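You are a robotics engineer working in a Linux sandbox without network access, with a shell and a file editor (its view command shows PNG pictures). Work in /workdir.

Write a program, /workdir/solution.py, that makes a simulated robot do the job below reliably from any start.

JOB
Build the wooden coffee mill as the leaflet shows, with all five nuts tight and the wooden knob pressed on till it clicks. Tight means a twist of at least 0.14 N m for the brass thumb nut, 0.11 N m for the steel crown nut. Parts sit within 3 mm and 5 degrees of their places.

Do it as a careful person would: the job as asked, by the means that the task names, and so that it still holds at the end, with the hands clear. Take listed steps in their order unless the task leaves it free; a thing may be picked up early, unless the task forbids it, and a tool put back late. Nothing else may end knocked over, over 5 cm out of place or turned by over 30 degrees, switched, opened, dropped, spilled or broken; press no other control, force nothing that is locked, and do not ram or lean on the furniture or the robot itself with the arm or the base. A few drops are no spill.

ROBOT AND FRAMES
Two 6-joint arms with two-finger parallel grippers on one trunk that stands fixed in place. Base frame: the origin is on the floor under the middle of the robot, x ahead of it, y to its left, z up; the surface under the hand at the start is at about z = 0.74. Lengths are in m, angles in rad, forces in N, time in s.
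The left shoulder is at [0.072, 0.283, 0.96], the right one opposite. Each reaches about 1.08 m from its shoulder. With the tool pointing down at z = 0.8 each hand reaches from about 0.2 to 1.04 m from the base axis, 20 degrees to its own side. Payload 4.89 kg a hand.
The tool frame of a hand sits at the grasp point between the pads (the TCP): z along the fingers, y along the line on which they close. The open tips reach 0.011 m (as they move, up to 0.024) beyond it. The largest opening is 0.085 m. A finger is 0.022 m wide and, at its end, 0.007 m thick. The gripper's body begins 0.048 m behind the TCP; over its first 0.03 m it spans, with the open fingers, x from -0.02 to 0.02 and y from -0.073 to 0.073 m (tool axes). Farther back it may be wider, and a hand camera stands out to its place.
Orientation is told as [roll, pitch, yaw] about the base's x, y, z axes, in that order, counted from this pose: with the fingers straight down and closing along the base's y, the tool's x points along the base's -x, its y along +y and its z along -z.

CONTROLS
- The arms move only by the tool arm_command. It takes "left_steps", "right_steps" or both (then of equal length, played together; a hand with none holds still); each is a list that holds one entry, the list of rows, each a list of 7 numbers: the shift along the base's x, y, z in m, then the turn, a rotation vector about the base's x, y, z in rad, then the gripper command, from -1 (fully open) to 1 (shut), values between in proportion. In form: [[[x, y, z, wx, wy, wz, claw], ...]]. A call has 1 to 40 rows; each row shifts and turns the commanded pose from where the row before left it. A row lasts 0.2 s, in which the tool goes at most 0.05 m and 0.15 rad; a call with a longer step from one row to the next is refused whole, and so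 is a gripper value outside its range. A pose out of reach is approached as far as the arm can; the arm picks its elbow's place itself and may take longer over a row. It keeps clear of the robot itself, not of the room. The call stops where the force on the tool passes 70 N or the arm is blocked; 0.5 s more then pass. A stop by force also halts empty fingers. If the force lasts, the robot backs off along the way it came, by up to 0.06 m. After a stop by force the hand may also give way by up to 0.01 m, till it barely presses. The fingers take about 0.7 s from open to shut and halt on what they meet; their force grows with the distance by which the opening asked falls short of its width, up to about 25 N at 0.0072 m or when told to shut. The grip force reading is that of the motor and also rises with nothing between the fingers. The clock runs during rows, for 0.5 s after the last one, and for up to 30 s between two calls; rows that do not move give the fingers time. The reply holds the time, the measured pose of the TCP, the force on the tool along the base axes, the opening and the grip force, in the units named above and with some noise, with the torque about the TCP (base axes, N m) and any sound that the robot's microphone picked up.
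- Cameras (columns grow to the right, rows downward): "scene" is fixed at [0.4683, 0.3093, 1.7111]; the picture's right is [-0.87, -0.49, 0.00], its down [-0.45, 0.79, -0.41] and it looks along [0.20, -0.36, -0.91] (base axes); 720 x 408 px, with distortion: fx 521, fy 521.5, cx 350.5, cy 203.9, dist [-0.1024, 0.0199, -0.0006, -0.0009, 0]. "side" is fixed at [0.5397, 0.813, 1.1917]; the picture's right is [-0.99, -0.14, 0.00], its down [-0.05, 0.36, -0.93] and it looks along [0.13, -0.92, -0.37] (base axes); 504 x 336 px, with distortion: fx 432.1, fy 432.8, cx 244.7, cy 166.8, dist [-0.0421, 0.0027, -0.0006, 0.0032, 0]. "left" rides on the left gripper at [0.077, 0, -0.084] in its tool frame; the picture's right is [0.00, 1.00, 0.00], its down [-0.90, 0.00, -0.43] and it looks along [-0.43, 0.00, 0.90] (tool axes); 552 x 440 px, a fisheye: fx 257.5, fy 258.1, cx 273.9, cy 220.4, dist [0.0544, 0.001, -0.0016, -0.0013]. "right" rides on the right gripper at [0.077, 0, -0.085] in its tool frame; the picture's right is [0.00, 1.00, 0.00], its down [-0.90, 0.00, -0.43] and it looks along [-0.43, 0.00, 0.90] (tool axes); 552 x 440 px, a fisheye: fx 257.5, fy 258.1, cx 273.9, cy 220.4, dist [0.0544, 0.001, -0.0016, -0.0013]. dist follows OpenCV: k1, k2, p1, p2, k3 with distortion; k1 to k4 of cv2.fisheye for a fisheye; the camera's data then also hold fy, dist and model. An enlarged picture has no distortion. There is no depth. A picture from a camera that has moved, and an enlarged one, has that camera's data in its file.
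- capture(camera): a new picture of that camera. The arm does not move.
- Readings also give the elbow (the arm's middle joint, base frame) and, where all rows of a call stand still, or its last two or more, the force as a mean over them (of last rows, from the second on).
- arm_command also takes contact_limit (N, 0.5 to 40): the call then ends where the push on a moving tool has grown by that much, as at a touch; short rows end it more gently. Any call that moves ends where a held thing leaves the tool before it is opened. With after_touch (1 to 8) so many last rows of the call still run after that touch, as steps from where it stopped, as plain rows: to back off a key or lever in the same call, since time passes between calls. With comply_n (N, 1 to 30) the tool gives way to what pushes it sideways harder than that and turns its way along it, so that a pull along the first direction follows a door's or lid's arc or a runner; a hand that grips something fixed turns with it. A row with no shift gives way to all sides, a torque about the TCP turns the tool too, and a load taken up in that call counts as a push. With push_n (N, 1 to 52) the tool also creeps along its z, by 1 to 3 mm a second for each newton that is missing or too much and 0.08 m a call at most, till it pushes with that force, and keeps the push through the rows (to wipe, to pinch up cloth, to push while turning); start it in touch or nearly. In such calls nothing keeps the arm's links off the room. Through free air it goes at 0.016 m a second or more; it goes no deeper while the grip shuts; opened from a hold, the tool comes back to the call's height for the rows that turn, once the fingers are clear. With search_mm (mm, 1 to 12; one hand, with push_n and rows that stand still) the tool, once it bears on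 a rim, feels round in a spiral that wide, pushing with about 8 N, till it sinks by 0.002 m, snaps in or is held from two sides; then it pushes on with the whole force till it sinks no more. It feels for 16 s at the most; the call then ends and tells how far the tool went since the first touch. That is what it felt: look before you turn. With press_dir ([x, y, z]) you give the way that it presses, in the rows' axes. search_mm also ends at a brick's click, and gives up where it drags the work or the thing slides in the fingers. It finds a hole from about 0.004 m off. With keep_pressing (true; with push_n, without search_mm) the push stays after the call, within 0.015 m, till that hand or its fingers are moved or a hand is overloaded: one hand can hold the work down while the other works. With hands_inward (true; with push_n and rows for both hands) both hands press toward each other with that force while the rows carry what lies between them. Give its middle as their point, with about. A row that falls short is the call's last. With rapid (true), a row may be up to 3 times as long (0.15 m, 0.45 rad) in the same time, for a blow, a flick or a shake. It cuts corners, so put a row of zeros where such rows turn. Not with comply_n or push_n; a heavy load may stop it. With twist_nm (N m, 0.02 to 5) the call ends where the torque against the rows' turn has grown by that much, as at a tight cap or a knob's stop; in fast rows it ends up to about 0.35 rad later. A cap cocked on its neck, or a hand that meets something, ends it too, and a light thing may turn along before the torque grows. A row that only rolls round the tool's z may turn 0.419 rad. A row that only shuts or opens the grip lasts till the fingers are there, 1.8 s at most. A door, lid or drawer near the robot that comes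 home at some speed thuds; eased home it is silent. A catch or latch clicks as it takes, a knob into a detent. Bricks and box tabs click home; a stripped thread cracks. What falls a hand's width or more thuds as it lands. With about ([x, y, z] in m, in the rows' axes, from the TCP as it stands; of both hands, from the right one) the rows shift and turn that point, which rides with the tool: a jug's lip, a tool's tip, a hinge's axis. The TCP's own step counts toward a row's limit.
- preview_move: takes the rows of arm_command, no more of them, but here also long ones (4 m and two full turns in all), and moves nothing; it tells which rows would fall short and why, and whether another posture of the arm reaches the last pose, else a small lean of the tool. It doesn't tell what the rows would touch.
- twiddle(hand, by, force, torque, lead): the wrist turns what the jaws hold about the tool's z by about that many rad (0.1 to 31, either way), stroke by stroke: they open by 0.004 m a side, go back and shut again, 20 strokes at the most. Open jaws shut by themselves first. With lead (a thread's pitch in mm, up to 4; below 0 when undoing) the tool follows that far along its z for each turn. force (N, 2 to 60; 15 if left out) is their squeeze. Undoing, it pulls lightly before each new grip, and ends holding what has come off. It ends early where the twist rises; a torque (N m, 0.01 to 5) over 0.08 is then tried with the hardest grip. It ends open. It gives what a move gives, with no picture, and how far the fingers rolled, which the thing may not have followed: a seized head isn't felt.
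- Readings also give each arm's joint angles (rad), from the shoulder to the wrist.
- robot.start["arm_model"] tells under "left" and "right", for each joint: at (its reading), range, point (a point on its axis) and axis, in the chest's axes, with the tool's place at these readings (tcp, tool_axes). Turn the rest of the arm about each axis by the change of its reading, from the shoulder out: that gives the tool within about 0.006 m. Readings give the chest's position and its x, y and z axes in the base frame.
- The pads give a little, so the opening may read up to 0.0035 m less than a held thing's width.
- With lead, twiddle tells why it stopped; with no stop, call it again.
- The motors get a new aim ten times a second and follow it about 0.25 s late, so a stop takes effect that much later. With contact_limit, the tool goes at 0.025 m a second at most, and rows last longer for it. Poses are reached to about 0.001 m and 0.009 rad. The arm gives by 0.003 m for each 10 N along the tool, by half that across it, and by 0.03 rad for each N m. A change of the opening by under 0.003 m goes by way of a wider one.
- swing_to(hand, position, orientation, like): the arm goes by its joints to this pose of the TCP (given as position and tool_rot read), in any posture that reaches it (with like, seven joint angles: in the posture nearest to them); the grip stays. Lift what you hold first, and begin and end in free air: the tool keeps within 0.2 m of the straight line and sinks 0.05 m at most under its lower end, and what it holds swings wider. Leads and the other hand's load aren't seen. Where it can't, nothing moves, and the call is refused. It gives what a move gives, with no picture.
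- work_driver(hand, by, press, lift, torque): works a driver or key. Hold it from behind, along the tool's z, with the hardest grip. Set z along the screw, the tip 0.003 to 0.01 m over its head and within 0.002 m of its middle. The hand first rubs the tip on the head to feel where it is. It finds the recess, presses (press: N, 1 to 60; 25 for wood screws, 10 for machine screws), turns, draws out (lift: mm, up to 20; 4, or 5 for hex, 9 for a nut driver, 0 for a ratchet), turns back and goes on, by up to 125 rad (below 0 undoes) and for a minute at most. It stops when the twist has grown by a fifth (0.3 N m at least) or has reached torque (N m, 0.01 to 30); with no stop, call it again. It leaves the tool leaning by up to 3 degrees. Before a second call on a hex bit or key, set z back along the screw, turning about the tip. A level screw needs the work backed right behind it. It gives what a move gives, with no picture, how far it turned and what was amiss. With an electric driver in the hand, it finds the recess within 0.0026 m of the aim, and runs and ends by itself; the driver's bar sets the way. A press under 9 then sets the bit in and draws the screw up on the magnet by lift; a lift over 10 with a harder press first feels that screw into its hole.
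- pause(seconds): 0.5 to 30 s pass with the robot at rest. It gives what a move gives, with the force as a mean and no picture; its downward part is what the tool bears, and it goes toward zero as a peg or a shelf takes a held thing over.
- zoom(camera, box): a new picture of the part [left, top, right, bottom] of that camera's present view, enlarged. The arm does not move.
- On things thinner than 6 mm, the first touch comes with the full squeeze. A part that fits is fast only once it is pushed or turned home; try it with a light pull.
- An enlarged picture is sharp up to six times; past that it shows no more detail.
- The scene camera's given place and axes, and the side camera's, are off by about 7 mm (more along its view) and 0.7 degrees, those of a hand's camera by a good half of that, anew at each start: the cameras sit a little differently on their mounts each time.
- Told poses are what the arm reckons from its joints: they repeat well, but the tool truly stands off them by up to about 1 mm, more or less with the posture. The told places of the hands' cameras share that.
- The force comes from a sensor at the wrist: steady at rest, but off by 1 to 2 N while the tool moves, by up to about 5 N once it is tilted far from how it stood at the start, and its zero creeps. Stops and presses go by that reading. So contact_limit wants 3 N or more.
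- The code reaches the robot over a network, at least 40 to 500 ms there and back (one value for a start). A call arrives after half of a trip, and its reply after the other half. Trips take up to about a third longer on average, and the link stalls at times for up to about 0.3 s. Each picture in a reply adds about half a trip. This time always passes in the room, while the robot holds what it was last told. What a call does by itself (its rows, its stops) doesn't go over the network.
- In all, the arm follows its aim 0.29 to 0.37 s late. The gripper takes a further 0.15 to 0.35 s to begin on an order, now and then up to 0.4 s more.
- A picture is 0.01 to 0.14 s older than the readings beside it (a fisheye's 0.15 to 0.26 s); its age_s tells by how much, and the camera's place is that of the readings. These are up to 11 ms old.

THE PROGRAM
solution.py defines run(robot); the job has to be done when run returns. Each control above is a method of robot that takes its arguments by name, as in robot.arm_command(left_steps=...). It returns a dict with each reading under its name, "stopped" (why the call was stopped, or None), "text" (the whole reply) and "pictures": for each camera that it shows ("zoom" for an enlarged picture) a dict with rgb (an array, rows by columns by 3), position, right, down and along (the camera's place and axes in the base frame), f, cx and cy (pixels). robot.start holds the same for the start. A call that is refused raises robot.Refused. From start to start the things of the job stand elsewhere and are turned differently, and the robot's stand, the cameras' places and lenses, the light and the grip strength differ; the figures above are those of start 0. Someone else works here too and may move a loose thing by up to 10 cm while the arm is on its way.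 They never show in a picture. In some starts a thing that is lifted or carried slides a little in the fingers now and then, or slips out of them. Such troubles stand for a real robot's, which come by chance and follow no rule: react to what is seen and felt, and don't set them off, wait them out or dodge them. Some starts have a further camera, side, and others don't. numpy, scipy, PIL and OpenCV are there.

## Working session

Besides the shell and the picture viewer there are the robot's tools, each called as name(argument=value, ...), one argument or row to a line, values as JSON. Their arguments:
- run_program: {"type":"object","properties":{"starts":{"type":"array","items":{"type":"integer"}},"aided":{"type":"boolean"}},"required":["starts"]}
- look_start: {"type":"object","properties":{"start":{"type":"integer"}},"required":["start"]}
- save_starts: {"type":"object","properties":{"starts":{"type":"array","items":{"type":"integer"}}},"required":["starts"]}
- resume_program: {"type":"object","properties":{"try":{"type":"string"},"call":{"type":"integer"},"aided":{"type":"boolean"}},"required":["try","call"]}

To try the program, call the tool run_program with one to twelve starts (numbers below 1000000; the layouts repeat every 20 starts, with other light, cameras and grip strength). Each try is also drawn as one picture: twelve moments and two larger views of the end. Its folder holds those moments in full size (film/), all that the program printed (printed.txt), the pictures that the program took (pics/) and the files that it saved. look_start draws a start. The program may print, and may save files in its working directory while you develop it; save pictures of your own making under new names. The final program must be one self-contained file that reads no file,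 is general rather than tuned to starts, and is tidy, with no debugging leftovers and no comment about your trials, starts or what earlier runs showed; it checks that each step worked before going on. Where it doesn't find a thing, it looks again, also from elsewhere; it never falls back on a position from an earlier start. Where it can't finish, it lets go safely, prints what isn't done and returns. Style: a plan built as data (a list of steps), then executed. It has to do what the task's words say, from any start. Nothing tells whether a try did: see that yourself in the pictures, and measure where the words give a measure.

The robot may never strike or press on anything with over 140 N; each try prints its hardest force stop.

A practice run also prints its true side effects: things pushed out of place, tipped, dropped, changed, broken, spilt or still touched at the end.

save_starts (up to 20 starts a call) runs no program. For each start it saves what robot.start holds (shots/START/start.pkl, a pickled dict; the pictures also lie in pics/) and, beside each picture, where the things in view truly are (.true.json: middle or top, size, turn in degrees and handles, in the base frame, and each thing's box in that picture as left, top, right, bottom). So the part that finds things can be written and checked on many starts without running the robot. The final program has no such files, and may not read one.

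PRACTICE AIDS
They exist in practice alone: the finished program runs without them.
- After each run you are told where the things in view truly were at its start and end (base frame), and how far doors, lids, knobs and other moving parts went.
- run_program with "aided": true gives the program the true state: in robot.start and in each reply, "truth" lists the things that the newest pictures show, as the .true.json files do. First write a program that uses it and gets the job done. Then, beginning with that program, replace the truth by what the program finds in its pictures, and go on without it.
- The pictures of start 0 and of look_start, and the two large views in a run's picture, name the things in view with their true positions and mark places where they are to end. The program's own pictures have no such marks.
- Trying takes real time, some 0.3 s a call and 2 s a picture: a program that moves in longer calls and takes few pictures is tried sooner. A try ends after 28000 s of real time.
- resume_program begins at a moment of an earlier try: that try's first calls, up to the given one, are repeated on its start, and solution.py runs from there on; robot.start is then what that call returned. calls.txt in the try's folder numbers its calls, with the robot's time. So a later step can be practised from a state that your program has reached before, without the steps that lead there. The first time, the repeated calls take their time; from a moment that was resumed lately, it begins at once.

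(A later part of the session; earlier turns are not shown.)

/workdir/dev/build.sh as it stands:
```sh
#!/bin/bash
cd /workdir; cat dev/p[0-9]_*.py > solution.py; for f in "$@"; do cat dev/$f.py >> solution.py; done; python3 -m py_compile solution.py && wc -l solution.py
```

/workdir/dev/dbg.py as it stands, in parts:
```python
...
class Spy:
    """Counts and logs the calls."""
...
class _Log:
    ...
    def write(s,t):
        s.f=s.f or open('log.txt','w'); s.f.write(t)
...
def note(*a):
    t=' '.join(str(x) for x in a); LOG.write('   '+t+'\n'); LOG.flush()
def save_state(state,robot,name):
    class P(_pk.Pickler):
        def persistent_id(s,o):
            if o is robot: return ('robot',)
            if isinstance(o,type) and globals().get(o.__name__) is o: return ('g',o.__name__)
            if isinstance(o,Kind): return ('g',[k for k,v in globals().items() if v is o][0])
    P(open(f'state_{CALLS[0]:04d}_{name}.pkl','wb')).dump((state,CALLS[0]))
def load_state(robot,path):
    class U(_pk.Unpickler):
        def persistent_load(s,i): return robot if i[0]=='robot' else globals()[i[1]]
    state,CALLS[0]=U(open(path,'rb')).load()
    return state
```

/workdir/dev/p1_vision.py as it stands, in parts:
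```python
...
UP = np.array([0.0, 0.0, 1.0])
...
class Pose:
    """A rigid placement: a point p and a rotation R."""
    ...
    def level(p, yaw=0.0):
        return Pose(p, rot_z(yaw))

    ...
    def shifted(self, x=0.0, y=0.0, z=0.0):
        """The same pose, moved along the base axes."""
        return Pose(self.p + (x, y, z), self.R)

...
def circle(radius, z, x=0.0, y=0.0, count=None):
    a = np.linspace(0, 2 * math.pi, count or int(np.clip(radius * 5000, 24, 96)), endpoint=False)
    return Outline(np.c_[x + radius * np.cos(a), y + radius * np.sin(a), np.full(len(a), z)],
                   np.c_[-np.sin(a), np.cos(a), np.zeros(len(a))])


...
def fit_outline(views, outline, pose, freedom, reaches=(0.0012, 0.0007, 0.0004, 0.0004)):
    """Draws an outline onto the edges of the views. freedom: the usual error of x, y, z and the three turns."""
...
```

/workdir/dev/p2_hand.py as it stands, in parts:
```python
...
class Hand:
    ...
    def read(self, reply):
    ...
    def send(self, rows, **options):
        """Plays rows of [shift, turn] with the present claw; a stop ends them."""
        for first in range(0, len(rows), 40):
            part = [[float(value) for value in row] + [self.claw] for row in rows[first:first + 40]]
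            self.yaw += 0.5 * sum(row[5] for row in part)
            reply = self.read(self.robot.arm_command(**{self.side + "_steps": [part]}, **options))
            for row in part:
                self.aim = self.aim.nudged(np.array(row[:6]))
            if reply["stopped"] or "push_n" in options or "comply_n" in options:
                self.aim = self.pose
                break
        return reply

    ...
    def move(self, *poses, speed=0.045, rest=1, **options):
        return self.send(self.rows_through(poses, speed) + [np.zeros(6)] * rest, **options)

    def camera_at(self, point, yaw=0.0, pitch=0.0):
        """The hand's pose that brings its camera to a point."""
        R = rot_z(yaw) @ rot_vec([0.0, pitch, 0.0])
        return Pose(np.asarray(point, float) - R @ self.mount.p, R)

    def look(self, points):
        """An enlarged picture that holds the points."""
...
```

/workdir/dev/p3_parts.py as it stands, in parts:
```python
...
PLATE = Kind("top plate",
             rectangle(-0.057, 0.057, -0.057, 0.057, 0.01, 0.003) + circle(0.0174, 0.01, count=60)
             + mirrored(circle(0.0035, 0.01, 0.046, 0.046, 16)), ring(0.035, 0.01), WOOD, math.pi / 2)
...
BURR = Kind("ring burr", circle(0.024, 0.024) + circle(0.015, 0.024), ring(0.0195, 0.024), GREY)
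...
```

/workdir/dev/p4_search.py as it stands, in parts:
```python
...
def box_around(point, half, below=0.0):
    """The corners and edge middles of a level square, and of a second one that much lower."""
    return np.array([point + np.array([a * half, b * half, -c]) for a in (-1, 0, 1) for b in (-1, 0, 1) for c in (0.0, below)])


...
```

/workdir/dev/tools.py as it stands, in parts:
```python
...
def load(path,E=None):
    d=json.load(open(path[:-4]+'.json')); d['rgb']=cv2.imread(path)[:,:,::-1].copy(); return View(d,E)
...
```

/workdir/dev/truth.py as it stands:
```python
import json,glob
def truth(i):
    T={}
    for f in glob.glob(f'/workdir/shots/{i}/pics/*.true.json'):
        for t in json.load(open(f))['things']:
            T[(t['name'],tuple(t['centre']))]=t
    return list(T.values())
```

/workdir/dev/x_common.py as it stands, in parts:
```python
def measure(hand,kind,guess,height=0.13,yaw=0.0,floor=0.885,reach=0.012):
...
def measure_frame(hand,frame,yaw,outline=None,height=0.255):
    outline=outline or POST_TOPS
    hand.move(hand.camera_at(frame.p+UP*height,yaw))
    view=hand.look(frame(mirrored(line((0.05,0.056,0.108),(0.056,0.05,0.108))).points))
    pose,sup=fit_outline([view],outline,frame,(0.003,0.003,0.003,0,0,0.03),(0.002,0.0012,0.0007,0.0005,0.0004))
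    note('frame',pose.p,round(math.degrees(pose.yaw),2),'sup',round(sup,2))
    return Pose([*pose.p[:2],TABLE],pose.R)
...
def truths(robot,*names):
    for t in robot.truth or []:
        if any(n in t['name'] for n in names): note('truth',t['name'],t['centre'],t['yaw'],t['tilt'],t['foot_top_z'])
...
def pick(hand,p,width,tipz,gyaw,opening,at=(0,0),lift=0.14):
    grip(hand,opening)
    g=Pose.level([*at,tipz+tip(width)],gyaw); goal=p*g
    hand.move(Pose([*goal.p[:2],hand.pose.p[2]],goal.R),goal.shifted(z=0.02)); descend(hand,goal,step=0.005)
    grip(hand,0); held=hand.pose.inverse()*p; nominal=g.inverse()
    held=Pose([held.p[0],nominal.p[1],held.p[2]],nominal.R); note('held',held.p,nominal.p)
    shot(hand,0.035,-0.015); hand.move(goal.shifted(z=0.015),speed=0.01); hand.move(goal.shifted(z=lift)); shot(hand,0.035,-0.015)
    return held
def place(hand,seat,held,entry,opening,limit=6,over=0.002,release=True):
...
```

```bash
cd /workdir && cat dev/p3_parts.py dev/p4_search.py dev/dbg.py dev/x_common.py dev/x3.py
```

```text
# ---------------------------------------------------------------- the parts

def mirrored(outline, x=(1, -1), y=(1, -1)):
    return joined(Outline(outline.points * (a, b, 1), outline.tangents * (a, b, 1)) for a in x for b in y)


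def path(z, *corners, spacing=0.0015):
    return joined(line((*a, z), (*b, z), spacing) for a, b in zip(corners, corners[1:]))


def ring(radius, z):
    return circle(radius, z, count=12).points


class Kind:
    """A kind of part, with its origin in its underside: its edges, points on its upper skin, and their range of tint."""

    def __init__(self, name, outline, skin, tints, period=0.0):
        self.name, self.outline, self.skin, self.tints, self.period = name, outline, np.array(skin, float), tints, period
        self.radius = np.hypot(*outline.points[:, :2].T).max()
        self.height = outline.points[:, 2].max()
        ways = ring(1.0, 0.0)
        rim = outline.points[(outline.points @ ways.T).argmax(0)]
        rim = np.vstack([rim, (rim + np.roll(rim, 1, 0)) / 2])
        self.around = (rim + np.vstack([ways, ways]) * (0.005 + 0.08 * self.radius)) * (1, 1, 0) + (0, 0, self.skin[0, 2])

    def yaws(self):
        return np.arange(0.0, self.period, 0.0022 / self.radius) if self.period else [0.0]


GREY, WOOD, COPPER, BRASS = (0.03, 0.45), (0.25, 1.1), (0.3, 2.0), (0.45, 2.0)
SLOTS, CUP = (-0.054, -0.018, 0.018, 0.054), (0.068, 0.05)

FRAME = Kind("frame",
             mirrored(path(0.014, (0.0565, 0.0), (0.0565, 0.034)) + path(0.014, (0.0, 0.0565), (0.034, 0.0565))
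                      + path(0.02, (0.03, 0.0), (0.03, 0.033)) + path(0.02, (0.034, 0.0), (0.034, 0.033))
                      + path(0.083, (0.035, 0.053), (0.053, 0.053), (0.053, 0.035), spacing=0.001)
                      + circle(0.003, 0.107, 0.046, 0.046, 12)),
             np.vstack([ring(0.02, 0.014), ring(0.045, 0.014)]), WOOD, math.pi)
DRAWER = Kind("drawer",
              mirrored(path(0.042, (0.0, -0.0345), (0.034, -0.0345), (0.034, -0.029), (0.0, -0.029))
                       + path(0.038, (0.029, -0.029), (0.029, 0.0535), (0.0, 0.0535))
                       + path(0.038, (0.025, -0.029), (0.025, 0.0495), (0.0, 0.0495)), y=(1,)),
              [(x, y, 0.038) for x in (-0.026, 0.0, 0.026) for y in (-0.02, 0.0, 0.02, 0.04)], WOOD, 2 * math.pi)
RACK = Kind("rack",
            mirrored(path(0.016, (0.0, 0.068), (0.048, 0.068), (0.048, 0.058)) + path(0.016, (0.048, 0.05), (0.048, 0.022))
                     + path(0.016, (0.048, 0.014), (0.048, 0.0))) + circle(0.016, 0.022, *CUP, count=120),
            [(x, y, 0.016) for x in (-0.044, 0.044) for y in (-0.036, 0.0, 0.036)] + [(CUP[0], CUP[1] - 0.013, 0.022)] * 3,
            WOOD, 2 * math.pi)
PANEL = Kind("wall panel", rectangle(-0.0385, 0.0385, -0.003, 0.003, 0.069, 0.001),
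             [(x, 0.0, 0.069) for x in np.linspace(-0.03, 0.03, 7)], WOOD, math.pi)
RAIL = Kind("front rail", rectangle(-0.0385, 0.0385, -0.003, 0.003, 0.025, 0.001),
            [(x, 0.0, 0.025) for x in np.linspace(-0.03, 0.03, 7)], WOOD, math.pi)
PLATE = Kind("top plate",
             rectangle(-0.057, 0.057, -0.057, 0.057, 0.01, 0.003) + circle(0.0174, 0.01, count=60)
             + mirrored(circle(0.0035, 0.01, 0.046, 0.046, 16)), ring(0.035, 0.01), WOOD, math.pi / 2)
NUT = Kind("thumb nut", circle(0.0108, 0.013) + circle(0.0032, 0.013), ring(0.007, 0.013), BRASS)
BURR = Kind("ring burr", circle(0.024, 0.024) + circle(0.015, 0.024), ring(0.0195, 0.024), GREY)
HOPPER = Kind("hopper",
              circle(0.038, 0.038) + circle(0.0358, 0.038) + circle(0.0055, 0.04)
              + mirrored(path(0.038, (0.011, 0.005), (0.033, 0.005), spacing=0.001)),
              ring(0.033, 0.038)[[1, 2, 3, 4, 5, 7, 8, 9, 10, 11]], COPPER, math.pi)
SPACER = Kind("spacer", circle(0.009, 0.012) + circle(0.0057, 0.012), ring(0.0076, 0.012), GREY)
WHEEL = Kind("grind wheel", circle(0.0195, 0.008) + circle(0.0056, 0.008), ring(0.012, 0.008), BRASS)
LOCK = Kind("lock ring", circle(0.013, 0.008) + circle(0.0056, 0.008), ring(0.0095, 0.008), GREY)
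CRANK = Kind("crank",
             rectangle(-0.01, 0.01, -0.01, 0.01, 0.012, 0.001) + rectangle(-0.0039, 0.0039, -0.0039, 0.0039, 0.012, 0.001)
             + path(0.006, (0.012, 0.006), (0.072, 0.006), (0.072, -0.006), (0.012, -0.006))
             + circle(0.0033, 0.026, 0.065, 0.0, 16),
             [(x, 0.0, 0.006) for x in np.linspace(0.02, 0.05, 7)] + list(ring(0.007, 0.012)[::3]), GREY, 2 * math.pi)
CROWN = Kind("crown nut", circle(0.011, 0.008) + circle(0.0083, 0.015), ring(0.004, 0.015), GREY)
KNOB = Kind("knob", circle(0.012, 0.027) + circle(0.0085, 0.032, count=20), ring(0.006, 0.032), WOOD)


def both_ways(outline):
    """An outline with its mirror image about the diagonal."""
    return outline + Outline(outline.points[:, [1, 0, 2]], outline.tangents[:, [1, 0, 2]])


POST_TOPS = mirrored(both_ways(
    path(0.083, (0.047, 0.053), (0.035, 0.053), (0.035, 0.0485), (0.039, 0.0485), (0.039, 0.0418), (0.035, 0.0418), (0.035, 0.035),
         spacing=0.0007)
    + line((0.0481, 0.0439, 0.084), (0.0481, 0.0439, 0.106), 0.0012)))


# ---------------------------------------------------------------- finding parts

def level_maps(views, corner, shape, step, z):
    """What the views show on a level grid at height z: edge directions, as complex doubled angles, and tints."""
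    maps, cover = np.zeros((*shape, 3), np.float32), np.full((*shape, 1), 1e-9, np.float32)
    grid = np.array([[0.0, step, corner[0]], [step, 0.0, corner[1]], [0.0, 0.0, z]])
    for view in views:
        lens = np.array([[view.f, 0.0, view.centre[0]], [0.0, view.f, view.centre[1]], [0.0, 0.0, 1.0]])
        warp = lens @ view.camera.R.T @ (grid - np.outer(view.camera.p, (0, 0, 1)))
        rows, columns = view.rgb.shape[:2]
        seen = np.array([[0, 0, 1], [columns, 0, 1], [columns, rows, 1], [0, rows, 1]]) @ np.linalg.inv(warp).T
        seen = seen[:, :2] / seen[:, 2:]
        left, top = np.clip(seen.min(0), 0, shape[::-1]).astype(int)
        right, bottom = np.clip(seen.max(0), 0, shape[::-1]).astype(int)
        if right - left < 8 or bottom - top < 8:
            continue

        def laid(image):
            return cv2.warpPerspective(image, warp @ [[1, 0, left], [0, 1, top], [0, 0, 1]], (right - left, bottom - top),
                                       flags=cv2.INTER_LINEAR | cv2.WARP_INVERSE_MAP, borderMode=cv2.BORDER_REPLICATE)

        pixels = step * view.f / (view.camera.p[2] - z)
        image = laid(cv2.GaussianBlur(view.logarithm(), (0, 0), max(0.6 * pixels, 0.8)))
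        field = doubled_angles(*(cv2.Sobel(image, cv2.CV_32F, *order) * 0.3 for order in ((0, 1), (1, 0))))
        field -= 0.7 * cv2.GaussianBlur(field, (0, 0), 3.0)
        inward = np.minimum.outer(*(np.minimum(np.arange(n), np.arange(n)[::-1]) for n in (rows, columns)))
        weight = laid(np.float32(inward / 50) ** 4)[..., None]
        maps[top:bottom, left:right] += np.dstack([field, laid(view.tint())]) * weight
        cover[top:bottom, left:right] += weight
    maps /= cover
    return maps[..., 0] + 1j * maps[..., 1], maps[..., 2]


def search(views, kind, area, z=TABLE, yaws=None, count=8):
    """The upright poses within area (x0, x1, y0, y1) at which a kind's edges and tint agree with the views, best first."""
    step = 0.0015 if kind.period else 0.001
    half = math.ceil(np.hypot(*kind.around[:, :2].T).max() / step) + 1
    size = [round((area[k + 1] - area[k]) / step) + 1 for k in (0, 2)]
    shape = tuple(fft.next_fast_len(length + 2 * half) for length in size)
    corner = np.array([area[0], area[2]]) - half * step
    layers = []
    for height in set(kind.outline.points[:, 2]):
        edges = kind.outline.only(kind.outline.points[:, 2] == height)
        wanted = -(edges.tangents[:, 0] + 1j * edges.tangents[:, 1]) ** 2 / len(kind.outline)
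        layers.append((fft.fft2(level_maps(views, corner, shape, step, z + height)[0]), edges.points, wanted, 2))
    tint = level_maps(views, corner, shape, step, z + kind.skin[0, 2])[1]
    low, high = kind.tints
    layers.append((fft.fft2(np.interp(tint, (low - 0.1, low + 0.1, high, high + 0.2), (0, 1, 1, 0))), kind.skin, 0.3 / len(kind.skin), 0))
    layers.append((fft.fft2(np.interp(tint, (0.1, 0.3), (0, 1))), kind.around, -0.3 / len(kind.around), 0))
    best, best_yaw = np.full(size, -1.0, np.float32), np.zeros(size)
    for yaw in kind.yaws() if yaws is None else yaws:
        product = 0.0
        for spectrum, points, weights, order in layers:
            kernel = np.zeros((2 * half + 1, 2 * half + 1), np.complex64)
            cells = np.rint(points @ rot_z(yaw)[:2].T / step).astype(int) + half
            np.add.at(kernel, tuple(cells.T), weights * np.exp(1j * order * yaw))
            product += spectrum.astype(np.complex64) * fft.fft(fft.fft(kernel, shape[0], 0), shape[1], 1).conj()
        score = fft.ifft2(product).real[:size[0], :size[1]]
        best_yaw[score > best] = yaw
        best = np.maximum(best, score)
    found = []
    for _ in range(count):
        i, j = np.unravel_index(best.argmax(), best.shape)
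        if best[i, j] <= 0.1:
            break
        found.append((float(best[i, j]), Pose.level((area[0] + i * step, area[2] + j * step, z), best_yaw[i, j])))
        cv2.circle(best, (int(j), int(i)), max(half // 2, round(0.015 / step)), -1.0, -1)
    return found


def box_around(point, half, below=0.0):
    """The corners and edge middles of a level square, and of a second one that much lower."""
    return np.array([point + np.array([a * half, b * half, -c]) for a in (-1, 0, 1) for b in (-1, 0, 1) for c in (0.0, below)])


def area_around(point, half):
    return point[0] - half, point[0] + half, point[1] - half, point[1] + half


def refine(view, kind, pose):
    """Fits an upright part to a view, from a pose that is right to 2 mm. Gives the pose and the share of edges seen."""
    return fit_outline([view], kind.outline, pose, (0.003, 0.003, 0, 0, 0, 0.05 if kind.period else 0),
                       (0.002, 0.0012, 0.0007, 0.0005, 0.0005))


import pickle as _pk, io as _io, os as _os, time as _time
np.set_printoptions(precision=4,suppress=True,linewidth=170)
_look=Hand.look; TAG=['']; CALLS=[0]
def _look2(self,*a,**k):
    v=_look(self,*a,**k)
    _pk.dump(dict(side=self.side,tag=TAG[0],hp=v.hand_pose.p,hR=v.hand_pose.R,mp=self.mount.p,mR=self.mount.R,f=v.f,cx=v.centre[0],cy=v.centre[1],
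        jpg=cv2.imencode('.png',v.rgb)[1],t=self.reply['time'],opening=self.opening),open(f'v{CALLS[0]:04d}.pkl','wb'))
    return v
Hand.look=_look2
_send=Hand.send
def _send2(self,rows,**k):
    r=_send(self,rows,**k)
    e=np.r_[self.pose.p-self.aim.p,Rotation.from_matrix(self.pose.R@self.aim.R.T).as_rotvec()]*1000
    LOG.write(f'      err {e.round(1)}\n')
    return r
Hand.send=_send2
class Spy:
    """Counts and logs the calls."""
    def __init__(s,robot): s._r=robot; s.start=robot.start; s.Refused=robot.Refused; s.truth=robot.start.get('truth')
    def __getattr__(s,name):
        f=getattr(s._r,name)
        def g(**k):
            t0=_time.time(); r=f(**k); CALLS[0]+=1
            if r.get('truth'): s.truth=r['truth']
            side='left' if 'left_steps' in k else 'right' if 'right_steps' in k else k.get('hand')
            if side:
                o={a:b for a,b in k.items() if 'steps' not in a and a!='hand'}
                extra=[l for l in r['text'].split('\n') if l.strip() and l not in str(r['stopped']) and not l.startswith(('left_','right_','time','chest','left j','right j','truth'))]
                F=r.get(side+'_mean force',r[side+'_contact_force'])
                LOG.write(f"#{CALLS[0]} {TAG[0]} t={r['time']} ({_time.time()-t0:.1f}s) {name} {side} {o or ''} p={r[side+'_position']} r={r[side+'_tool_rot']} F={F} T={r[side+'_torque']} w={r[side+'_opening']} g={r[side+'_grasp_force']} {'STOP '+str(r['stopped']).replace('the force on the tool changed by as much as was asked','touch').replace("; the commanded pose now lies on the row's line, as far along as the tool got",'') if r['stopped'] else ''} {' | '.join(extra)}\n"); LOG.flush()
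            return r
        return g
class _Log:
    f=None
    def write(s,t):
        s.f=s.f or open('log.txt','w'); s.f.write(t)
    def flush(s): s.f.flush()
LOG=_Log()
def note(*a):
    t=' '.join(str(x) for x in a); LOG.write('   '+t+'\n'); LOG.flush()
def save_state(state,robot,name):
    class P(_pk.Pickler):
        def persistent_id(s,o):
            if o is robot: return ('robot',)
            if isinstance(o,type) and globals().get(o.__name__) is o: return ('g',o.__name__)
            if isinstance(o,Kind): return ('g',[k for k,v in globals().items() if v is o][0])
    P(open(f'state_{CALLS[0]:04d}_{name}.pkl','wb')).dump((state,CALLS[0]))
def load_state(robot,path):
    class U(_pk.Unpickler):
        def persistent_load(s,i): return robot if i[0]=='robot' else globals()[i[1]]
    state,CALLS[0]=U(open(path,'rb')).load()
    return state

def measure(hand,kind,guess,height=0.13,yaw=0.0,floor=0.885,reach=0.012):
    pose=guess
    for k in range(3):
        top=pose.p+UP*kind.height
        hand.move(hand.camera_at([top[0],top[1],max(top[2]+height,floor+0.084)],yaw))
        view=hand.look(box_around(top,kind.radius*(0.8 if kind in (FRAME,PLATE) else 1)+reach+0.004))
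        yaws=pose.yaw+np.arange(-3,4)*0.002/kind.radius if kind.period else None
        c=search([view],kind,area_around(pose.p,reach),pose.p[2],yaws,1)
        new,sup=refine(view,kind,c[0][1])
        note('measure',kind.name,'score',round(c[0][0],2),'sup',round(sup,2),new.p,round(math.degrees(new.yaw),2))
        pose=new
        if flat(view.camera.p-pose.p)<0.004: break
    return pose
def calibrate(hand,nut,floor=0.885):
    top=nut.p+UP*NUT.height; low=floor+0.084; s=-hand.sign
    stations=[(0,0,0,0.1),(0,0,0,0),(-1.5*s,0,0,0),(0,0.06,0,0),(0,-0.06,0,0),(0,0,-0.06,0),(1.5*s,0,0,0),(2.9*s,0,0,0),(2.9*s,0,0,0.1)]
    seen=[]
    for yaw,dy,dx,dz in stations:
        hand.move(hand.camera_at([top[0]+dx,top[1]+dy,low+dz],yaw))
        view=hand.look(box_around(top,0.028))
        pose,sup=refine(view,NUT,search([view],NUT,area_around(nut.p,0.015),count=1)[0][1])
        seen.append((view,view.project(pose.p+UP*NUT.height)))
    told=hand.mount
    def misses(x):
        for view,_ in seen: view.camera=view.hand_pose*told.nudged(x[:6])
        p=top+(x[6],x[7],0)
        return np.concatenate([(v.project(p)-uv)/v.scale(p)/0.0002 for v,uv in seen]+[x[:3]/0.005,x[3:6]/0.01])
    fit=least_squares(misses,np.zeros(8),x_scale=1e-3)
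    hand.mount=told.nudged(fit.x[:6])
    note('calibrate',hand.side,fit.x*1000,'res',(fit.fun[:-6]*0.2).round(2),'rms',(fit.fun[:-6]*0.2).std())
    return Pose(nut.p+(fit.x[6],fit.x[7],0))
def grip(hand,width,rows=1):
    hand.claw=float(np.clip(1-2*width/0.085,-1,1)); return hand.send([np.zeros(6)]*rows)
def tp(robot,name,k=0):
    t=[t for t in robot.start['truth'] if t['name']==name][k]
    return Pose.level([t['centre'][0],t['centre'][1],t['foot_top_z'][0]],math.radians(t['yaw']))
def shot(hand,half=0.05,dz=-0.02):
    return hand.look(box_around(hand.pose.p+UP*dz,half))
def measure_frame(hand,frame,yaw,outline=None,height=0.255):
    outline=outline or POST_TOPS
    hand.move(hand.camera_at(frame.p+UP*height,yaw))
    view=hand.look(frame(mirrored(line((0.05,0.056,0.108),(0.056,0.05,0.108))).points))
    pose,sup=fit_outline([view],outline,frame,(0.003,0.003,0.003,0,0,0.03),(0.002,0.0012,0.0007,0.0005,0.0004))
    note('frame',pose.p,round(math.degrees(pose.yaw),2),'sup',round(sup,2))
    return Pose([*pose.p[:2],TABLE],pose.R)
def tip(w): return 0.011+0.057*(math.cos(math.asin(w/0.114-0.103))-0.7668)
def descend(hand,goal,limit=4,step=0.002,**k):
    rows=hand.rows_through([goal],step)
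    return hand.send(rows+[np.zeros(6)],contact_limit=limit,**k)
def truths(robot,*names):
    for t in robot.truth or []:
        if any(n in t['name'] for n in names): note('truth',t['name'],t['centre'],t['yaw'],t['tilt'],t['foot_top_z'])
def settle(hand,goal,point=np.zeros(3),tol=0.00025):
    hand.move(goal.shifted(z=0.012),goal.shifted(z=0.005))
    for k in range(5):
        e=goal(point)-hand.pose(point); w=Rotation.from_matrix(goal.R@hand.pose.R.T).as_rotvec()
        if k and flat(e)<tol and np.abs(w).max()<0.006: break
        w=w*(np.abs(w).max()>=0.006); d=e-np.cross(w,hand.pose.R@point)
        o=np.r_[0,0,0.004*(k>0),np.sign(w)*0.012*(np.abs(w)>0.003)]
        hand.send([o+np.r_[d[0],d[1],0,w],np.r_[0,0,d[2],0,0,0]-o,np.zeros(6)]); hand.aim=goal
    note('settled',k,(e*1000).round(2),(w*1000).round(1))
def pick(hand,p,width,tipz,gyaw,opening,at=(0,0),lift=0.14):
    grip(hand,opening)
    g=Pose.level([*at,tipz+tip(width)],gyaw); goal=p*g
    hand.move(Pose([*goal.p[:2],hand.pose.p[2]],goal.R),goal.shifted(z=0.02)); descend(hand,goal,step=0.005)
    grip(hand,0); held=hand.pose.inverse()*p; nominal=g.inverse()
    held=Pose([held.p[0],nominal.p[1],held.p[2]],nominal.R); note('held',held.p,nominal.p)
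    shot(hand,0.035,-0.015); hand.move(goal.shifted(z=0.015),speed=0.01); hand.move(goal.shifted(z=lift)); shot(hand,0.035,-0.015)
    return held
def place(hand,seat,held,entry,opening,limit=6,over=0.002,release=True):
    goal=seat*held.inverse()
    hand.move(Pose([*goal.p[:2],hand.pose.p[2]],goal.R))
    settle(hand,goal.shifted(z=entry+0.003),held.p); shot(hand,0.04,-0.025)
    r=hand.send([[0,0,-0.002,0,0,0]]*5+[np.zeros(6)],contact_limit=4)
    if not r['stopped']:
        n=math.ceil((hand.aim.p[2]-goal.p[2]+over)/0.004)
        r=hand.send([[0,0,-(hand.aim.p[2]-goal.p[2]+over)/n,0,0,0]]*n+[np.zeros(6)],contact_limit=limit)
    note('depth',hand.pose.p-goal.p)
    if hand.pose.p[2]-goal.p[2]>0.004:
        shot(hand,0.04,-0.025); hand.send([np.zeros(6)]*2,push_n=6,search_mm=2); note('depth after search',hand.pose.p-goal.p)
    shot(hand,0.04,-0.02)
    if release:
        grip(hand,opening); hand.move(hand.aim.shifted(z=0.06)); shot(hand,0.04,-0.08)
def run(robot):
    robot=Spy(robot)
    S=load_state(robot,'/workdir/runs/012_start0/state_0123_panel2.pkl'); L,R=S['L'],S['R']
    frame=S['frame']
    rack=Pose.level([0.851,0.175,0.74],math.radians(-91))
    for K,slot,side,z,tipz in ((PANEL,3,3,0.014,0.051),(RAIL,0,0,0.058,0.0135)):
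        TAG[0]=f'panel{slot}'
        p=rack*Pose([0,SLOTS[slot],0.006])
        L.move(L.camera_at([*p.p[:2],0.975],rack.yaw)); v=L.look(box_around(p.p+UP*K.height,0.05))
        p,s=fit_outline([v],K.outline,p,(0.003,0.003,0,0,0,0.05),(0.002,0.0012,0.0007,0.0005)); note(p.p,s)
        held=pick(L,p,0.006,tipz,0,0.02,lift=0.15)
        seat=Pose.level([0,0,0],side*math.pi/2)*Pose([0,-0.045,z])
        if abs(wrap((frame*seat).yaw))>2: seat=seat*Pose.level([0,0,0],math.pi)
        frame=measure_frame(L,frame,(frame*seat).yaw,height=0.29)
        place(L,frame*seat,held,0.083-z,0.014); truths(robot,'panel','frame','rail')
        save_state(S,robot,TAG[0])
    TAG[0]='plate'
    p=measure(L,PLATE,Pose.level([0.858,0.005,0.74],0),yaw=-1.57,reach=0.005)
    held=pick(L,p,0.0435,0.002,0,0.058,at=(0,0.0352),lift=0.15); truths(robot,'plate')
    seat=Pose.level([0,0,0.083],-math.pi/2)
    frame=measure_frame(L,frame,(frame*seat).yaw,height=0.26)
    place(L,frame*seat,held,0.025,0.056); truths(robot,'plate','frame')
    S['frame']=frame
    save_state(S,robot,TAG[0])
    TAG[0]='nut'
    p=measure(L,NUT,Pose([0.627,-0.04,0.74]),yaw=1.57)
    held=pick(L,p,0.022,0.004,0,0.034,lift=0.14)
    stud=frame*Pose([0.046,0.046,0.108])
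    L.move(L.camera_at(stud.p+UP*0.13,0)); v=L.look(box_around(stud.p,0.012))
    q,s=fit_outline([v],circle(0.003,-0.001),stud,(0.003,0.003,0,0,0,0)); note('stud',stud.p,q.p,s)
    place(L,Pose(q.p),held,0.0,0.03,over=0.003,release=False)
    save_state(S,robot,TAG[0])
    for k in range(3):
        L.read(robot.twiddle(hand='left',by=31,force=15,torque=0.2,lead=1.0)); L.aim=L.pose; shot(L,0.03,-0.015); truths(robot,'nut')
        note(L.reply['text'][-600:])
```

```bash
cd /workdir && cat dev/tools.py dev/t_survey.py dev/sh.py dev/lg.sh; ls runs/013_start0 | head -50; ls my | head -100; cat runs/013_start0/calls.txt | sed -n 165,185p
```

```text
import pickle,sys,json,glob,os
exec(''.join(open(f).read() for f in sorted(glob.glob('/workdir/dev/p[0-9]_*.py'))))
exec(open('/workdir/dev/truth.py').read())
np.set_printoptions(precision=4,suppress=True,linewidth=160)
def mount(x): return Pose(x[:3],rot_vec(x[3:6]))
def load(path,E=None):
    d=json.load(open(path[:-4]+'.json')); d['rgb']=cv2.imread(path)[:,:,::-1].copy(); return View(d,E)
def rect(v,pose,half,res,ex=(1,0,0),ey=(0,1,0),grid=0.005,gain=1.0):
    hx,hy=(half,half) if np.isscalar(half) else half
    xs=np.arange(-hx,hx,res); ys=np.arange(hy,-hy,-res)
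    X,Y=np.meshgrid(xs,ys); P=pose(X[...,None]*np.array(ex)+Y[...,None]*np.array(ey))
    im=np.clip(sample(v.rgb,v.project(P))*float(gain),0,255).astype(np.uint8).copy()
    if grid:
        for g in np.arange(-int(hx/grid),int(hx/grid)+1):
            for h in np.arange(-int(hy/grid),int(hy/grid)+1):
                cv2.circle(im,(int(round((g*grid+hx)/res)),int(round((hy-h*grid)/res))),1,(255,0,0) if g==0 or h==0 else (0,255,0),-1)
    return im
def draw(v,O,im=None,col=(0,255,0),gain=1.0):
    im=np.clip(v.rgb*float(gain),0,255).astype(np.uint8) if im is None else im
    for u in v.project(O.points):
        if 0<=u[0]<im.shape[1]-1 and 0<=u[1]<im.shape[0]-1: im[int(round(u[1])),int(round(u[0]))]=col; im[int(round(u[1])),int(round(u[0]))+1 if u[0]<im.shape[1]-2 else 0]=col
    return im
def sheet(path,ims,cols,labels=None):
    h=max(i.shape[0] for i in ims); w=max(i.shape[1] for i in ims); rows=-(-len(ims)//cols)
    M=np.zeros((rows*h,cols*w,3),np.uint8)
    for k,i in enumerate(ims):
        i=np.ascontiguousarray(i).copy()
        if labels: cv2.putText(i,str(labels[k]),(3,13),0,0.45,(255,255,0),1)
        M[k//cols*h:k//cols*h+i.shape[0],k%cols*w:k%cols*w+i.shape[1]]=i
    cv2.imwrite(path,M[:,:,::-1])
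def tri(obs):
    def res(x): return np.concatenate([(v.project(x)-np.array(uv))/v.scale(x) for v,uv in obs])
    s=least_squares(res,[0.7,0,0.78]); return s.x,np.abs(s.fun).max()
def onz(v,uv,z):
    d=v.camera.R@np.r_[(np.array(uv)-v.centre)/v.f,1]; return v.camera.p+d*(z-v.camera.p[2])/d[2]
def lv(path,mnt=None):
    d=pickle.load(open(path,'rb')); v=View(dict(rgb=cv2.imdecode(d['jpg'],1),f=d['f'],cx=d['cx'],cy=d['cy']),Pose(d['hp'],d['hR']),mnt[d['side']] if mnt else Pose(d['mp'],d['mR'])); v.d=d; v.n=int(os.path.basename(path)[1:-4]); return v
def lvs(run,mnt=None): return [lv(p,mnt) for p in sorted(glob.glob(f'/workdir/runs/{run}*/v*.pkl'))]

def survey_views(i): return [lv(p) for p in sorted(glob.glob(f'/workdir/runs/0*_start{i}/v*.pkl')) if p.split('/')[3][:3] in('008','009','010')]
def square(x,y,hx,hy,z=TABLE): return [(x+a*hx,y+b*hy,z) for a in (-1,0,1) for b in (-1,0,1)]
def run(robot):
    L,R=Hand(robot,'left'),Hand(robot,'right')
    R.move(Pose.level([R.pose.p[0],R.pose.p[1],1.09]),Pose.level([0.52,-0.33,1.09]))
    L.move(Pose.level([L.pose.p[0],L.pose.p[1],1.09]))
    rows=[(0.45,0,0.45),(0.66,0,0.68),(0.72,-0.25,0.90)]
    for H,y,rr in ((L,0.21,rows),(R,-0.33,rows),(R,-0.06,rows[::-1])):
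        if H is R and y==-0.33: L.move(Pose.level([0.5,0.42,1.09]))
        for cx,pitch,x in rr:
            H.move(H.camera_at([cx,y,1.17],0,pitch))
            H.look(square(x,y,0.14,0.15))
exec(open('/workdir/dev/tools.py').read())
run=sys.argv[1]; cols=int(sys.argv[2]); size=int(sys.argv[3]); ns=[int(a) for a in sys.argv[4:]]
vs=[lv(p) for p in sorted(glob.glob(f'/workdir/runs/{run}*/v*.pkl')) if not ns or int(os.path.basename(p)[1:-4]) in ns]
def g(v):
    im=v.rgb[::-1,::-1].astype(float); im=255*(im/max(120,np.percentile(im,99.5)))**0.8
    return cv2.resize(np.clip(im,0,255).astype(np.uint8),(size,size),interpolation=cv2.INTER_AREA)
sheet('/workdir/my/m.png',[g(v) for v in vs],cols,[f"{v.n} {v.d['tag']}" for v in vs])
#!/bin/bash
# compact log viewer: lg.sh run [from] [to]
python3 - "$@" <<'P'
import sys,re,glob
f=glob.glob(f'/workdir/runs/{sys.argv[1]}*/log.txt')[0]; a=int(sys.argv[2]) if len(sys.argv)>2 else 0; b=int(sys.argv[3]) if len(sys.argv)>3 else 10**9
n=0; out=[]
for l in open(f):
    l=l.rstrip()
    m=re.match(r'#(\d+)',l)
    if m: n=int(m.group(1))
    if not a<=n<=b: continue
    l=re.sub(r' T=\[[^]]*\]','',l) if 'twiddle' not in l and len(sys.argv)<5 else l
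    l=l.replace('arm_command ','').replace(', ',',').replace("'contact_limit': ",'cl').replace('stopped in row','row').replace(' hand): ',')')
    l=re.sub(r' +',' ',l)
    if l.startswith(' err') and out: out[-1]+=' e'+l[4:].replace('[ ','[')
    else: out.append(l)
print('\n'.join(out))
P
calls.txt
film
film.png
log.txt
pics
printed.txt
solution.py
state_0149_panel3.pkl
state_0175_panel0.pkl
state_0205_plate.pkl
state_0228_nut.pkl
v0125.pkl
v0130.pkl
v0133.pkl
v0135.pkl
v0143.pkl
v0146.pkl
v0149.pkl
v0151.pkl
v0156.pkl
v0159.pkl
v0161.pkl
v0169.pkl
v0172.pkl
v0175.pkl
v0177.pkl
v0179.pkl
v0181.pkl
v0186.pkl
v0189.pkl
v0191.pkl
v0199.pkl
v0202.pkl
v0205.pkl
v0207.pkl
v0212.pkl
v0215.pkl
v0217.pkl
v0225.pkl
v0228.pkl
v0230.pkl
v0232.pkl
v0234.pkl
leaf_all.png
leaf_full.png
m.png
m2.png
m3.png
m4.png
scenes0.png
scenes1.png
scenes2.png
scenes3.png
165 277.6 s arm_command
166 279.0 s arm_command
167 280.4 s arm_command
168 281.8 s arm_command
169 282.0 s zoom
170 284.1 s arm_command
171 286.3 s arm_command
172 286.4 s zoom
173 288.4 s arm_command
174 290.0 s arm_command
175 290.2 s zoom
176 295.1 s arm_command
177 295.3 s zoom
178 296.6 s arm_command
179 296.8 s zoom
180 298.2 s arm_command
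181 298.4 s zoom
182 300.1 s arm_command
183 304.5 s arm_command
184 306.5 s arm_command
185 308.5 s arm_command
```

View /workdir/start0/pics/000_scene.png

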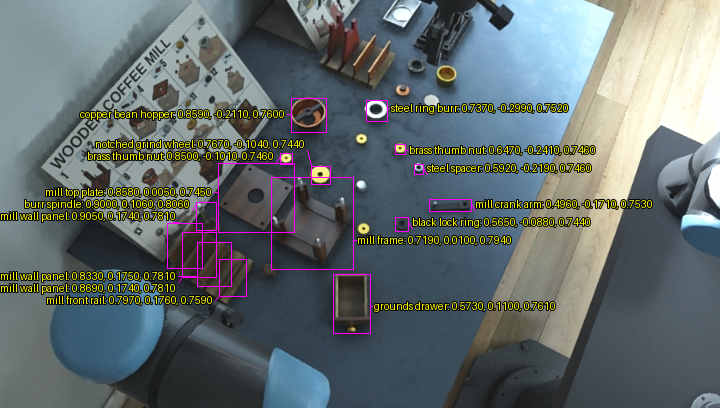

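View /workdir/my/leaf_all.png

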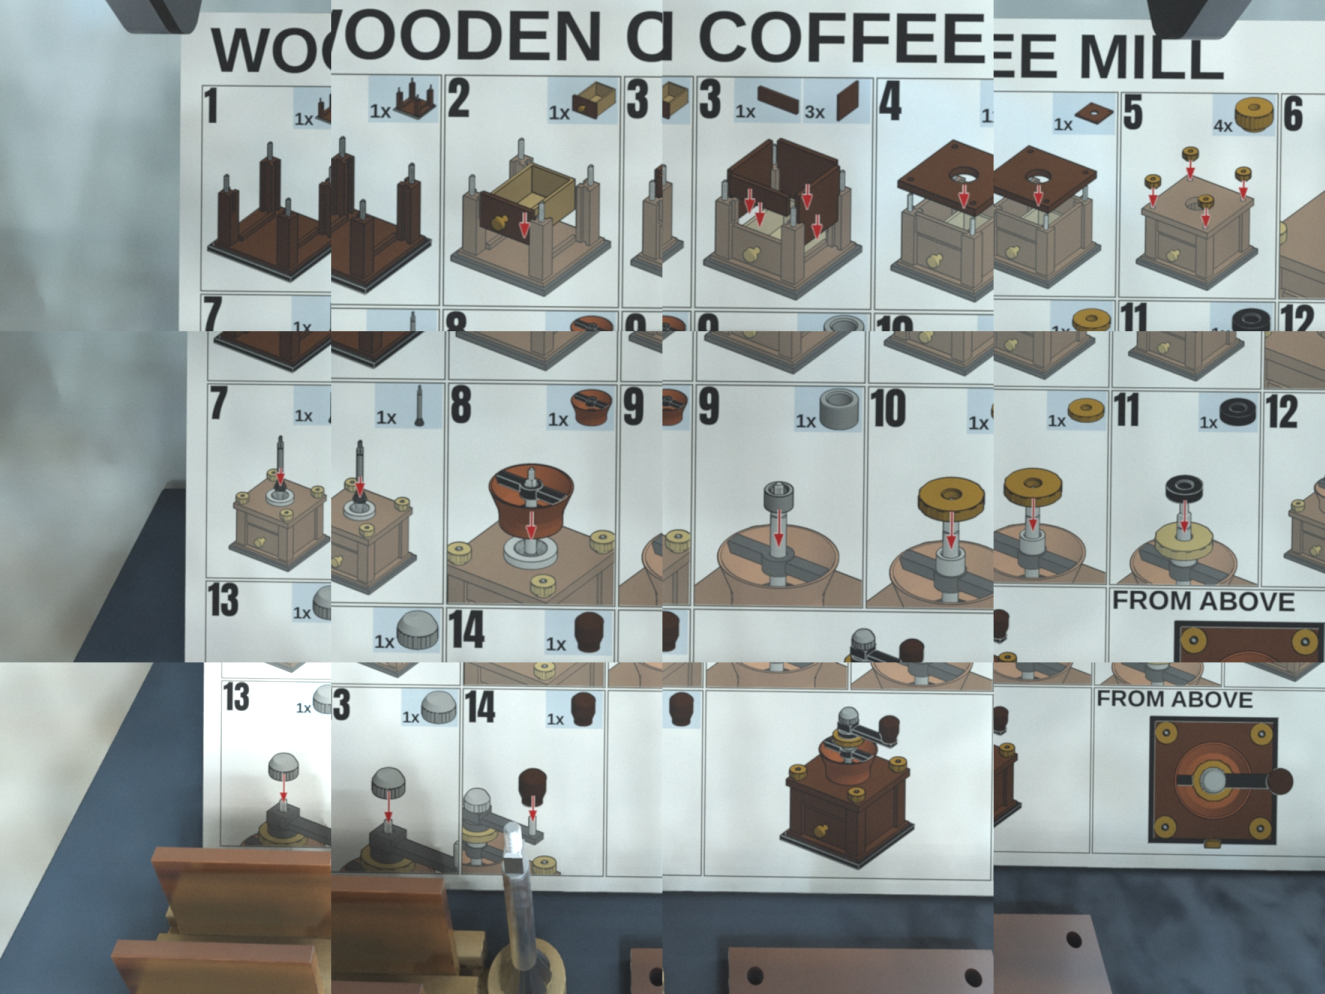

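```bash
cd /workdir && cat dev/truth.py; python3 - <<'E'
exec(open('/workdir/dev/tools.py').read())
import json,glob
d=json.load(open(glob.glob('shots/0/pics/*scene.true.json')[0])) if glob.glob('shots/0/pics/*scene.true.json') else None
print(glob.glob('shots/0/*'),glob.glob('shots/0/pics/*'))
for t in (d if isinstance(d,list) else d.get('things',d)): print(t)
E
```

```text
import json,glob
def truth(i):
    T={}
    for f in glob.glob(f'/workdir/shots/{i}/pics/*.true.json'):
        for t in json.load(open(f))['things']:
            T[(t['name'],tuple(t['centre']))]=t
    return list(T.values())
['shots/0/start.pkl', 'shots/0/pics'] ['shots/0/pics/000_scene.png', 'shots/0/pics/000_left.json', 'shots/0/pics/000_left.png', 'shots/0/pics/000_side.true.json', 'shots/0/pics/000_scene.json', 'shots/0/pics/000_scene.true.json', 'shots/0/pics/000_right.true.json', 'shots/0/pics/000_right.png', 'shots/0/pics/000_left.true.json', 'shots/0/pics/000_side.json', 'shots/0/pics/000_right.json', 'shots/0/pics/000_side.png']
{'name': 'mill frame', 'centre': [0.719, 0.01, 0.794], 'size': [0.124, 0.124, 0.108], 'yaw': 91.0, 'tilt': 0, 'foot_top_z': [0.74, 0.848], 'box': [271, 177, 353, 269]}
{'name': 'grounds drawer', 'centre': [0.573, 0.11, 0.761], 'size': [0.068, 0.107, 0.042], 'yaw': -150.0, 'tilt': 0, 'foot_top_z': [0.74, 0.782], 'box': [333, 274, 370, 333]}
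{'name': 'mill wall panel', 'centre': [0.833, 0.175, 0.781], 'size': [0.077, 0.006, 0.069], 'yaw': -91.0, 'tilt': 0, 'foot_top_z': [0.746, 0.815], 'box': [197, 242, 231, 286]}
{'name': 'mill wall panel', 'centre': [0.869, 0.174, 0.781], 'size': [0.077, 0.006, 0.069], 'yaw': -91.0, 'tilt': 0, 'foot_top_z': [0.746, 0.815], 'box': [182, 232, 216, 277]}
{'name': 'mill wall panel', 'centre': [0.905, 0.174, 0.781], 'size': [0.077, 0.006, 0.069], 'yaw': -91.0, 'tilt': 0, 'foot_top_z': [0.746, 0.815], 'box': [167, 223, 202, 268]}
{'name': 'mill front rail', 'centre': [0.797, 0.176, 0.759], 'size': [0.077, 0.006, 0.025], 'yaw': -91.0, 'tilt': 0, 'foot_top_z': [0.746, 0.771], 'box': [219, 259, 246, 296]}
{'name': 'mill top plate', 'centre': [0.858, 0.005, 0.745], 'size': [0.114, 0.114, 0.01], 'yaw': -90.0, 'tilt': 0, 'foot_top_z': [0.74, 0.75], 'box': [218, 163, 294, 232]}
{'name': 'steel ring burr', 'centre': [0.737, -0.299, 0.752], 'size': [0.048, 0.048, 0.024], 'yaw': 25.0, 'tilt': 0, 'foot_top_z': [0.74, 0.764], 'box': [366, 100, 387, 121]}
{'name': 'burr spindle', 'centre': [0.9, 0.106, 0.806], 'size': [0.021, 0.021, 0.109], 'yaw': -91.0, 'tilt': 0, 'foot_top_z': [0.751, 0.86], 'box': [196, 202, 216, 230]}
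{'name': 'copper bean hopper', 'centre': [0.859, -0.211, 0.76], 'size': [0.076, 0.076, 0.04], 'yaw': 66.0, 'tilt': 0, 'foot_top_z': [0.74, 0.78], 'box': [291, 98, 326, 132]}
{'name': 'steel spacer', 'centre': [0.592, -0.219, 0.746], 'size': [0.018, 0.018, 0.012], 'yaw': 93.0, 'tilt': 0, 'foot_top_z': [0.74, 0.752], 'box': [414, 164, 423, 174]}
{'name': 'notched grind wheel', 'centre': [0.767, -0.104, 0.744], 'size': [0.04, 0.04, 0.008], 'yaw': -13.0, 'tilt': 0, 'foot_top_z': [0.74, 0.748], 'box': [311, 166, 330, 184]}
{'name': 'black lock ring', 'centre': [0.565, -0.088, 0.744], 'size': [0.026, 0.026, 0.008], 'yaw': -153.0, 'tilt': 0, 'foot_top_z': [0.74, 0.748], 'box': [395, 217, 408, 231]}
{'name': 'mill crank arm', 'centre': [0.496, -0.171, 0.753], 'size': [0.082, 0.02, 0.026], 'yaw': 32.0, 'tilt': 0, 'foot_top_z': [0.74, 0.766], 'box': [429, 199, 471, 211]}
{'name': 'brass thumb nut', 'centre': [0.647, -0.241, 0.746], 'size': [0.022, 0.022, 0.013], 'yaw': 93.0, 'tilt': 0, 'foot_top_z': [0.74, 0.753], 'box': [395, 144, 405, 154]}
{'name': 'brass thumb nut', 'centre': [0.85, -0.101, 0.746], 'size': [0.022, 0.022, 0.013], 'yaw': 143.0, 'tilt': 0, 'foot_top_z': [0.74, 0.753], 'box': [280, 153, 292, 164]}
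```

```bash
cd /workdir && python3 - <<'E'
s=open('dev/p2_hand.py').read()
s=s.replace('''if reply["stopped"] or "push_n" in options or "comply_n" in options:''','''if reply["stopped"] or "out of reach" in reply["text"] or "push_n" in options or "comply_n" in options:''')
open('dev/p2_hand.py','w').write(s)
E
cat > dev/x4.py <<'E'
def top_look(hand,outline,pose,yaw,height=0.13,half=0.02,free=(0.003,0.003,0,0,0,0),floor=0.0):
    top=pose.p+UP*outline.points[:,2].max()
    hand.move(hand.camera_at([top[0],top[1],max(top[2]+height,floor)],yaw)); v=hand.look(box_around(top,half))
    q,s=fit_outline([v],outline,pose,free,(0.002,0.0012,0.0007,0.0005,0.0004)); note('top_look',pose.p,q.p,round(math.degrees(q.yaw),2),round(s,2))
    return q
def run(robot):
    robot=Spy(robot)
    S=load_state(robot,'/workdir/runs/013_start0/state_0175_panel0.pkl'); L,R=S['L'],S['R']
    frame=S['frame']
    TAG[0]='plate'
    L.move(L.aim.shifted(z=0.1),Pose.level([0.45,0.45,1.05]))
    R.move(Pose.level([0.7,-0.1,1.05]))
    p=measure(R,PLATE,Pose.level([0.858,0.005,0.74],0),yaw=0,reach=0.005,floor=0.9)
    held=pick(R,p,0.0435,0.002,0,0.058,at=(0,-0.0352),lift=0.15); truths(robot,'plate')
    seat=Pose.level([0,0,0.083],-math.pi/2)
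    frame=measure_frame(R,frame,(frame*seat).yaw,height=0.26)
    place(R,frame*seat,held,0.025,0.056); truths(robot,'plate','frame')
    S['frame']=frame
    save_state(S,robot,TAG[0])
    TAG[0]='burr'
    R.move(R.aim.shifted(z=0.05))
    p=measure(R,BURR,Pose([0.737,-0.299,0.74]),yaw=0)
    held=pick(R,p,0.048,0.016,0,0.06,lift=0.14)
    q=top_look(R,circle(0.0174,0.093),Pose(frame.p),0,height=0.15,half=0.03)
    place(R,Pose(q.p+UP*0.075),held,0.018,0.058); truths(robot,'burr')
    save_state(S,robot,TAG[0])
    TAG[0]='spindle'
    R.move(R.aim.shifted(z=0.08))
    sp=Pose.level([0.9,0.106,0.751],math.radians(-1))
    sp=top_look(R,circle(0.003,0.108),sp,0,height=0.13,half=0.02)
    held=pick(R,sp,0.007,0.0875,0,0.02,lift=0.12); truths(robot,'spindle')
    q=top_look(R,circle(0.024,0.099),Pose(frame.p),0,height=0.21,half=0.035)
    place(R,Pose.level(q.p+UP*0.076,frame.yaw-math.pi/2),held,0.023,0.02); truths(robot,'spindle','burr')
    S['axis']=q
    t=top_look(R,circle(0.003,0.184),Pose(q.p),0,height=0.13,half=0.02)
    R.look(box_around(q.p+UP*0.1,0.04))
    R.move(R.camera_at(q.p+[-0.12,0,0.25],0)); R.look(box_around(q.p+UP*0.14,0.05))
    save_state(S,robot,TAG[0])
E
dev/build.sh dbg x_common x4
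```

```text
676 solution.py
```

resume_program(
  try="013_start0",
  call=175,
  aided=true,
)

```text
start 0: the program ran to its end; ended at 439 s after 87 calls; force stops 0; side effects: none; picture: runs/014_start0/film.png
truly, at the start (base frame, m): mill frame middle [0.719, 0.01, 0.794], turned 91.0 degrees; grounds drawer middle [0.573, 0.11, 0.761], turned -150.0 degrees; mill wall panel middle [0.833, 0.175, 0.781], turned -91.0 degrees; mill wall panel middle [0.869, 0.174, 0.781], turned -91.0 degrees; mill wall panel middle [0.905, 0.174, 0.781], turned -91.0 degrees; mill front rail middle [0.797, 0.176, 0.759], turned -91.0 degrees; mill top plate middle [0.858, 0.005, 0.745], turned -90.0 degrees; steel ring burr middle [0.737, -0.299, 0.752], turned 25.0 degrees; burr spindle middle [0.9, 0.106, 0.806], turned -91.0 degrees; copper bean hopper middle [0.859, -0.211, 0.76], turned 66.0 degrees; steel spacer middle [0.592, -0.219, 0.746], turned 93.0 degrees; notched grind wheel middle [0.767, -0.104, 0.744], turned -13.0 degrees; black lock ring middle [0.565, -0.088, 0.744], turned -153.0 degrees; mill crank arm middle [0.496, -0.171, 0.753], turned 32.0 degrees; brass thumb nut middle [0.647, -0.241, 0.746], turned 93.0 degrees; brass thumb nut middle [0.85, -0.101, 0.746], turned 143.0 degrees
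truly, at the end (base frame, m): mill frame middle [0.714, 0.008, 0.794], turned 94.0 degrees; grounds drawer middle [0.728, 0.008, 0.775], turned 94.0 degrees; mill wall panel middle [0.711, 0.052, 0.789], turned 4.0 degrees; mill wall panel middle [0.67, 0.005, 0.789], turned -86.0 degrees; mill wall panel middle [0.717, -0.037, 0.789], turned 4.0 degrees; mill front rail middle [0.759, 0.011, 0.811], turned 94.0 degrees; mill top plate middle [0.714, 0.007, 0.829], turned -86.0 degrees; steel ring burr middle [0.713, 0.007, 0.83], turned 25.0 degrees; burr spindle middle [0.9, 0.106, 0.806], turned -91.0 degrees; copper bean hopper middle [0.859, -0.211, 0.76], turned 66.0 degrees; steel spacer middle [0.592, -0.219, 0.746], turned 93.0 degrees; notched grind wheel middle [0.767, -0.104, 0.744], turned -13.0 degrees; black lock ring middle [0.565, -0.088, 0.744], turned -153.0 degrees; mill crank arm middle [0.496, -0.171, 0.753], turned 32.0 degrees; brass thumb nut middle [0.647, -0.241, 0.746], turned 93.0 degrees; brass thumb nut middle [0.85, -0.101, 0.746], turned 143.0 degrees
```

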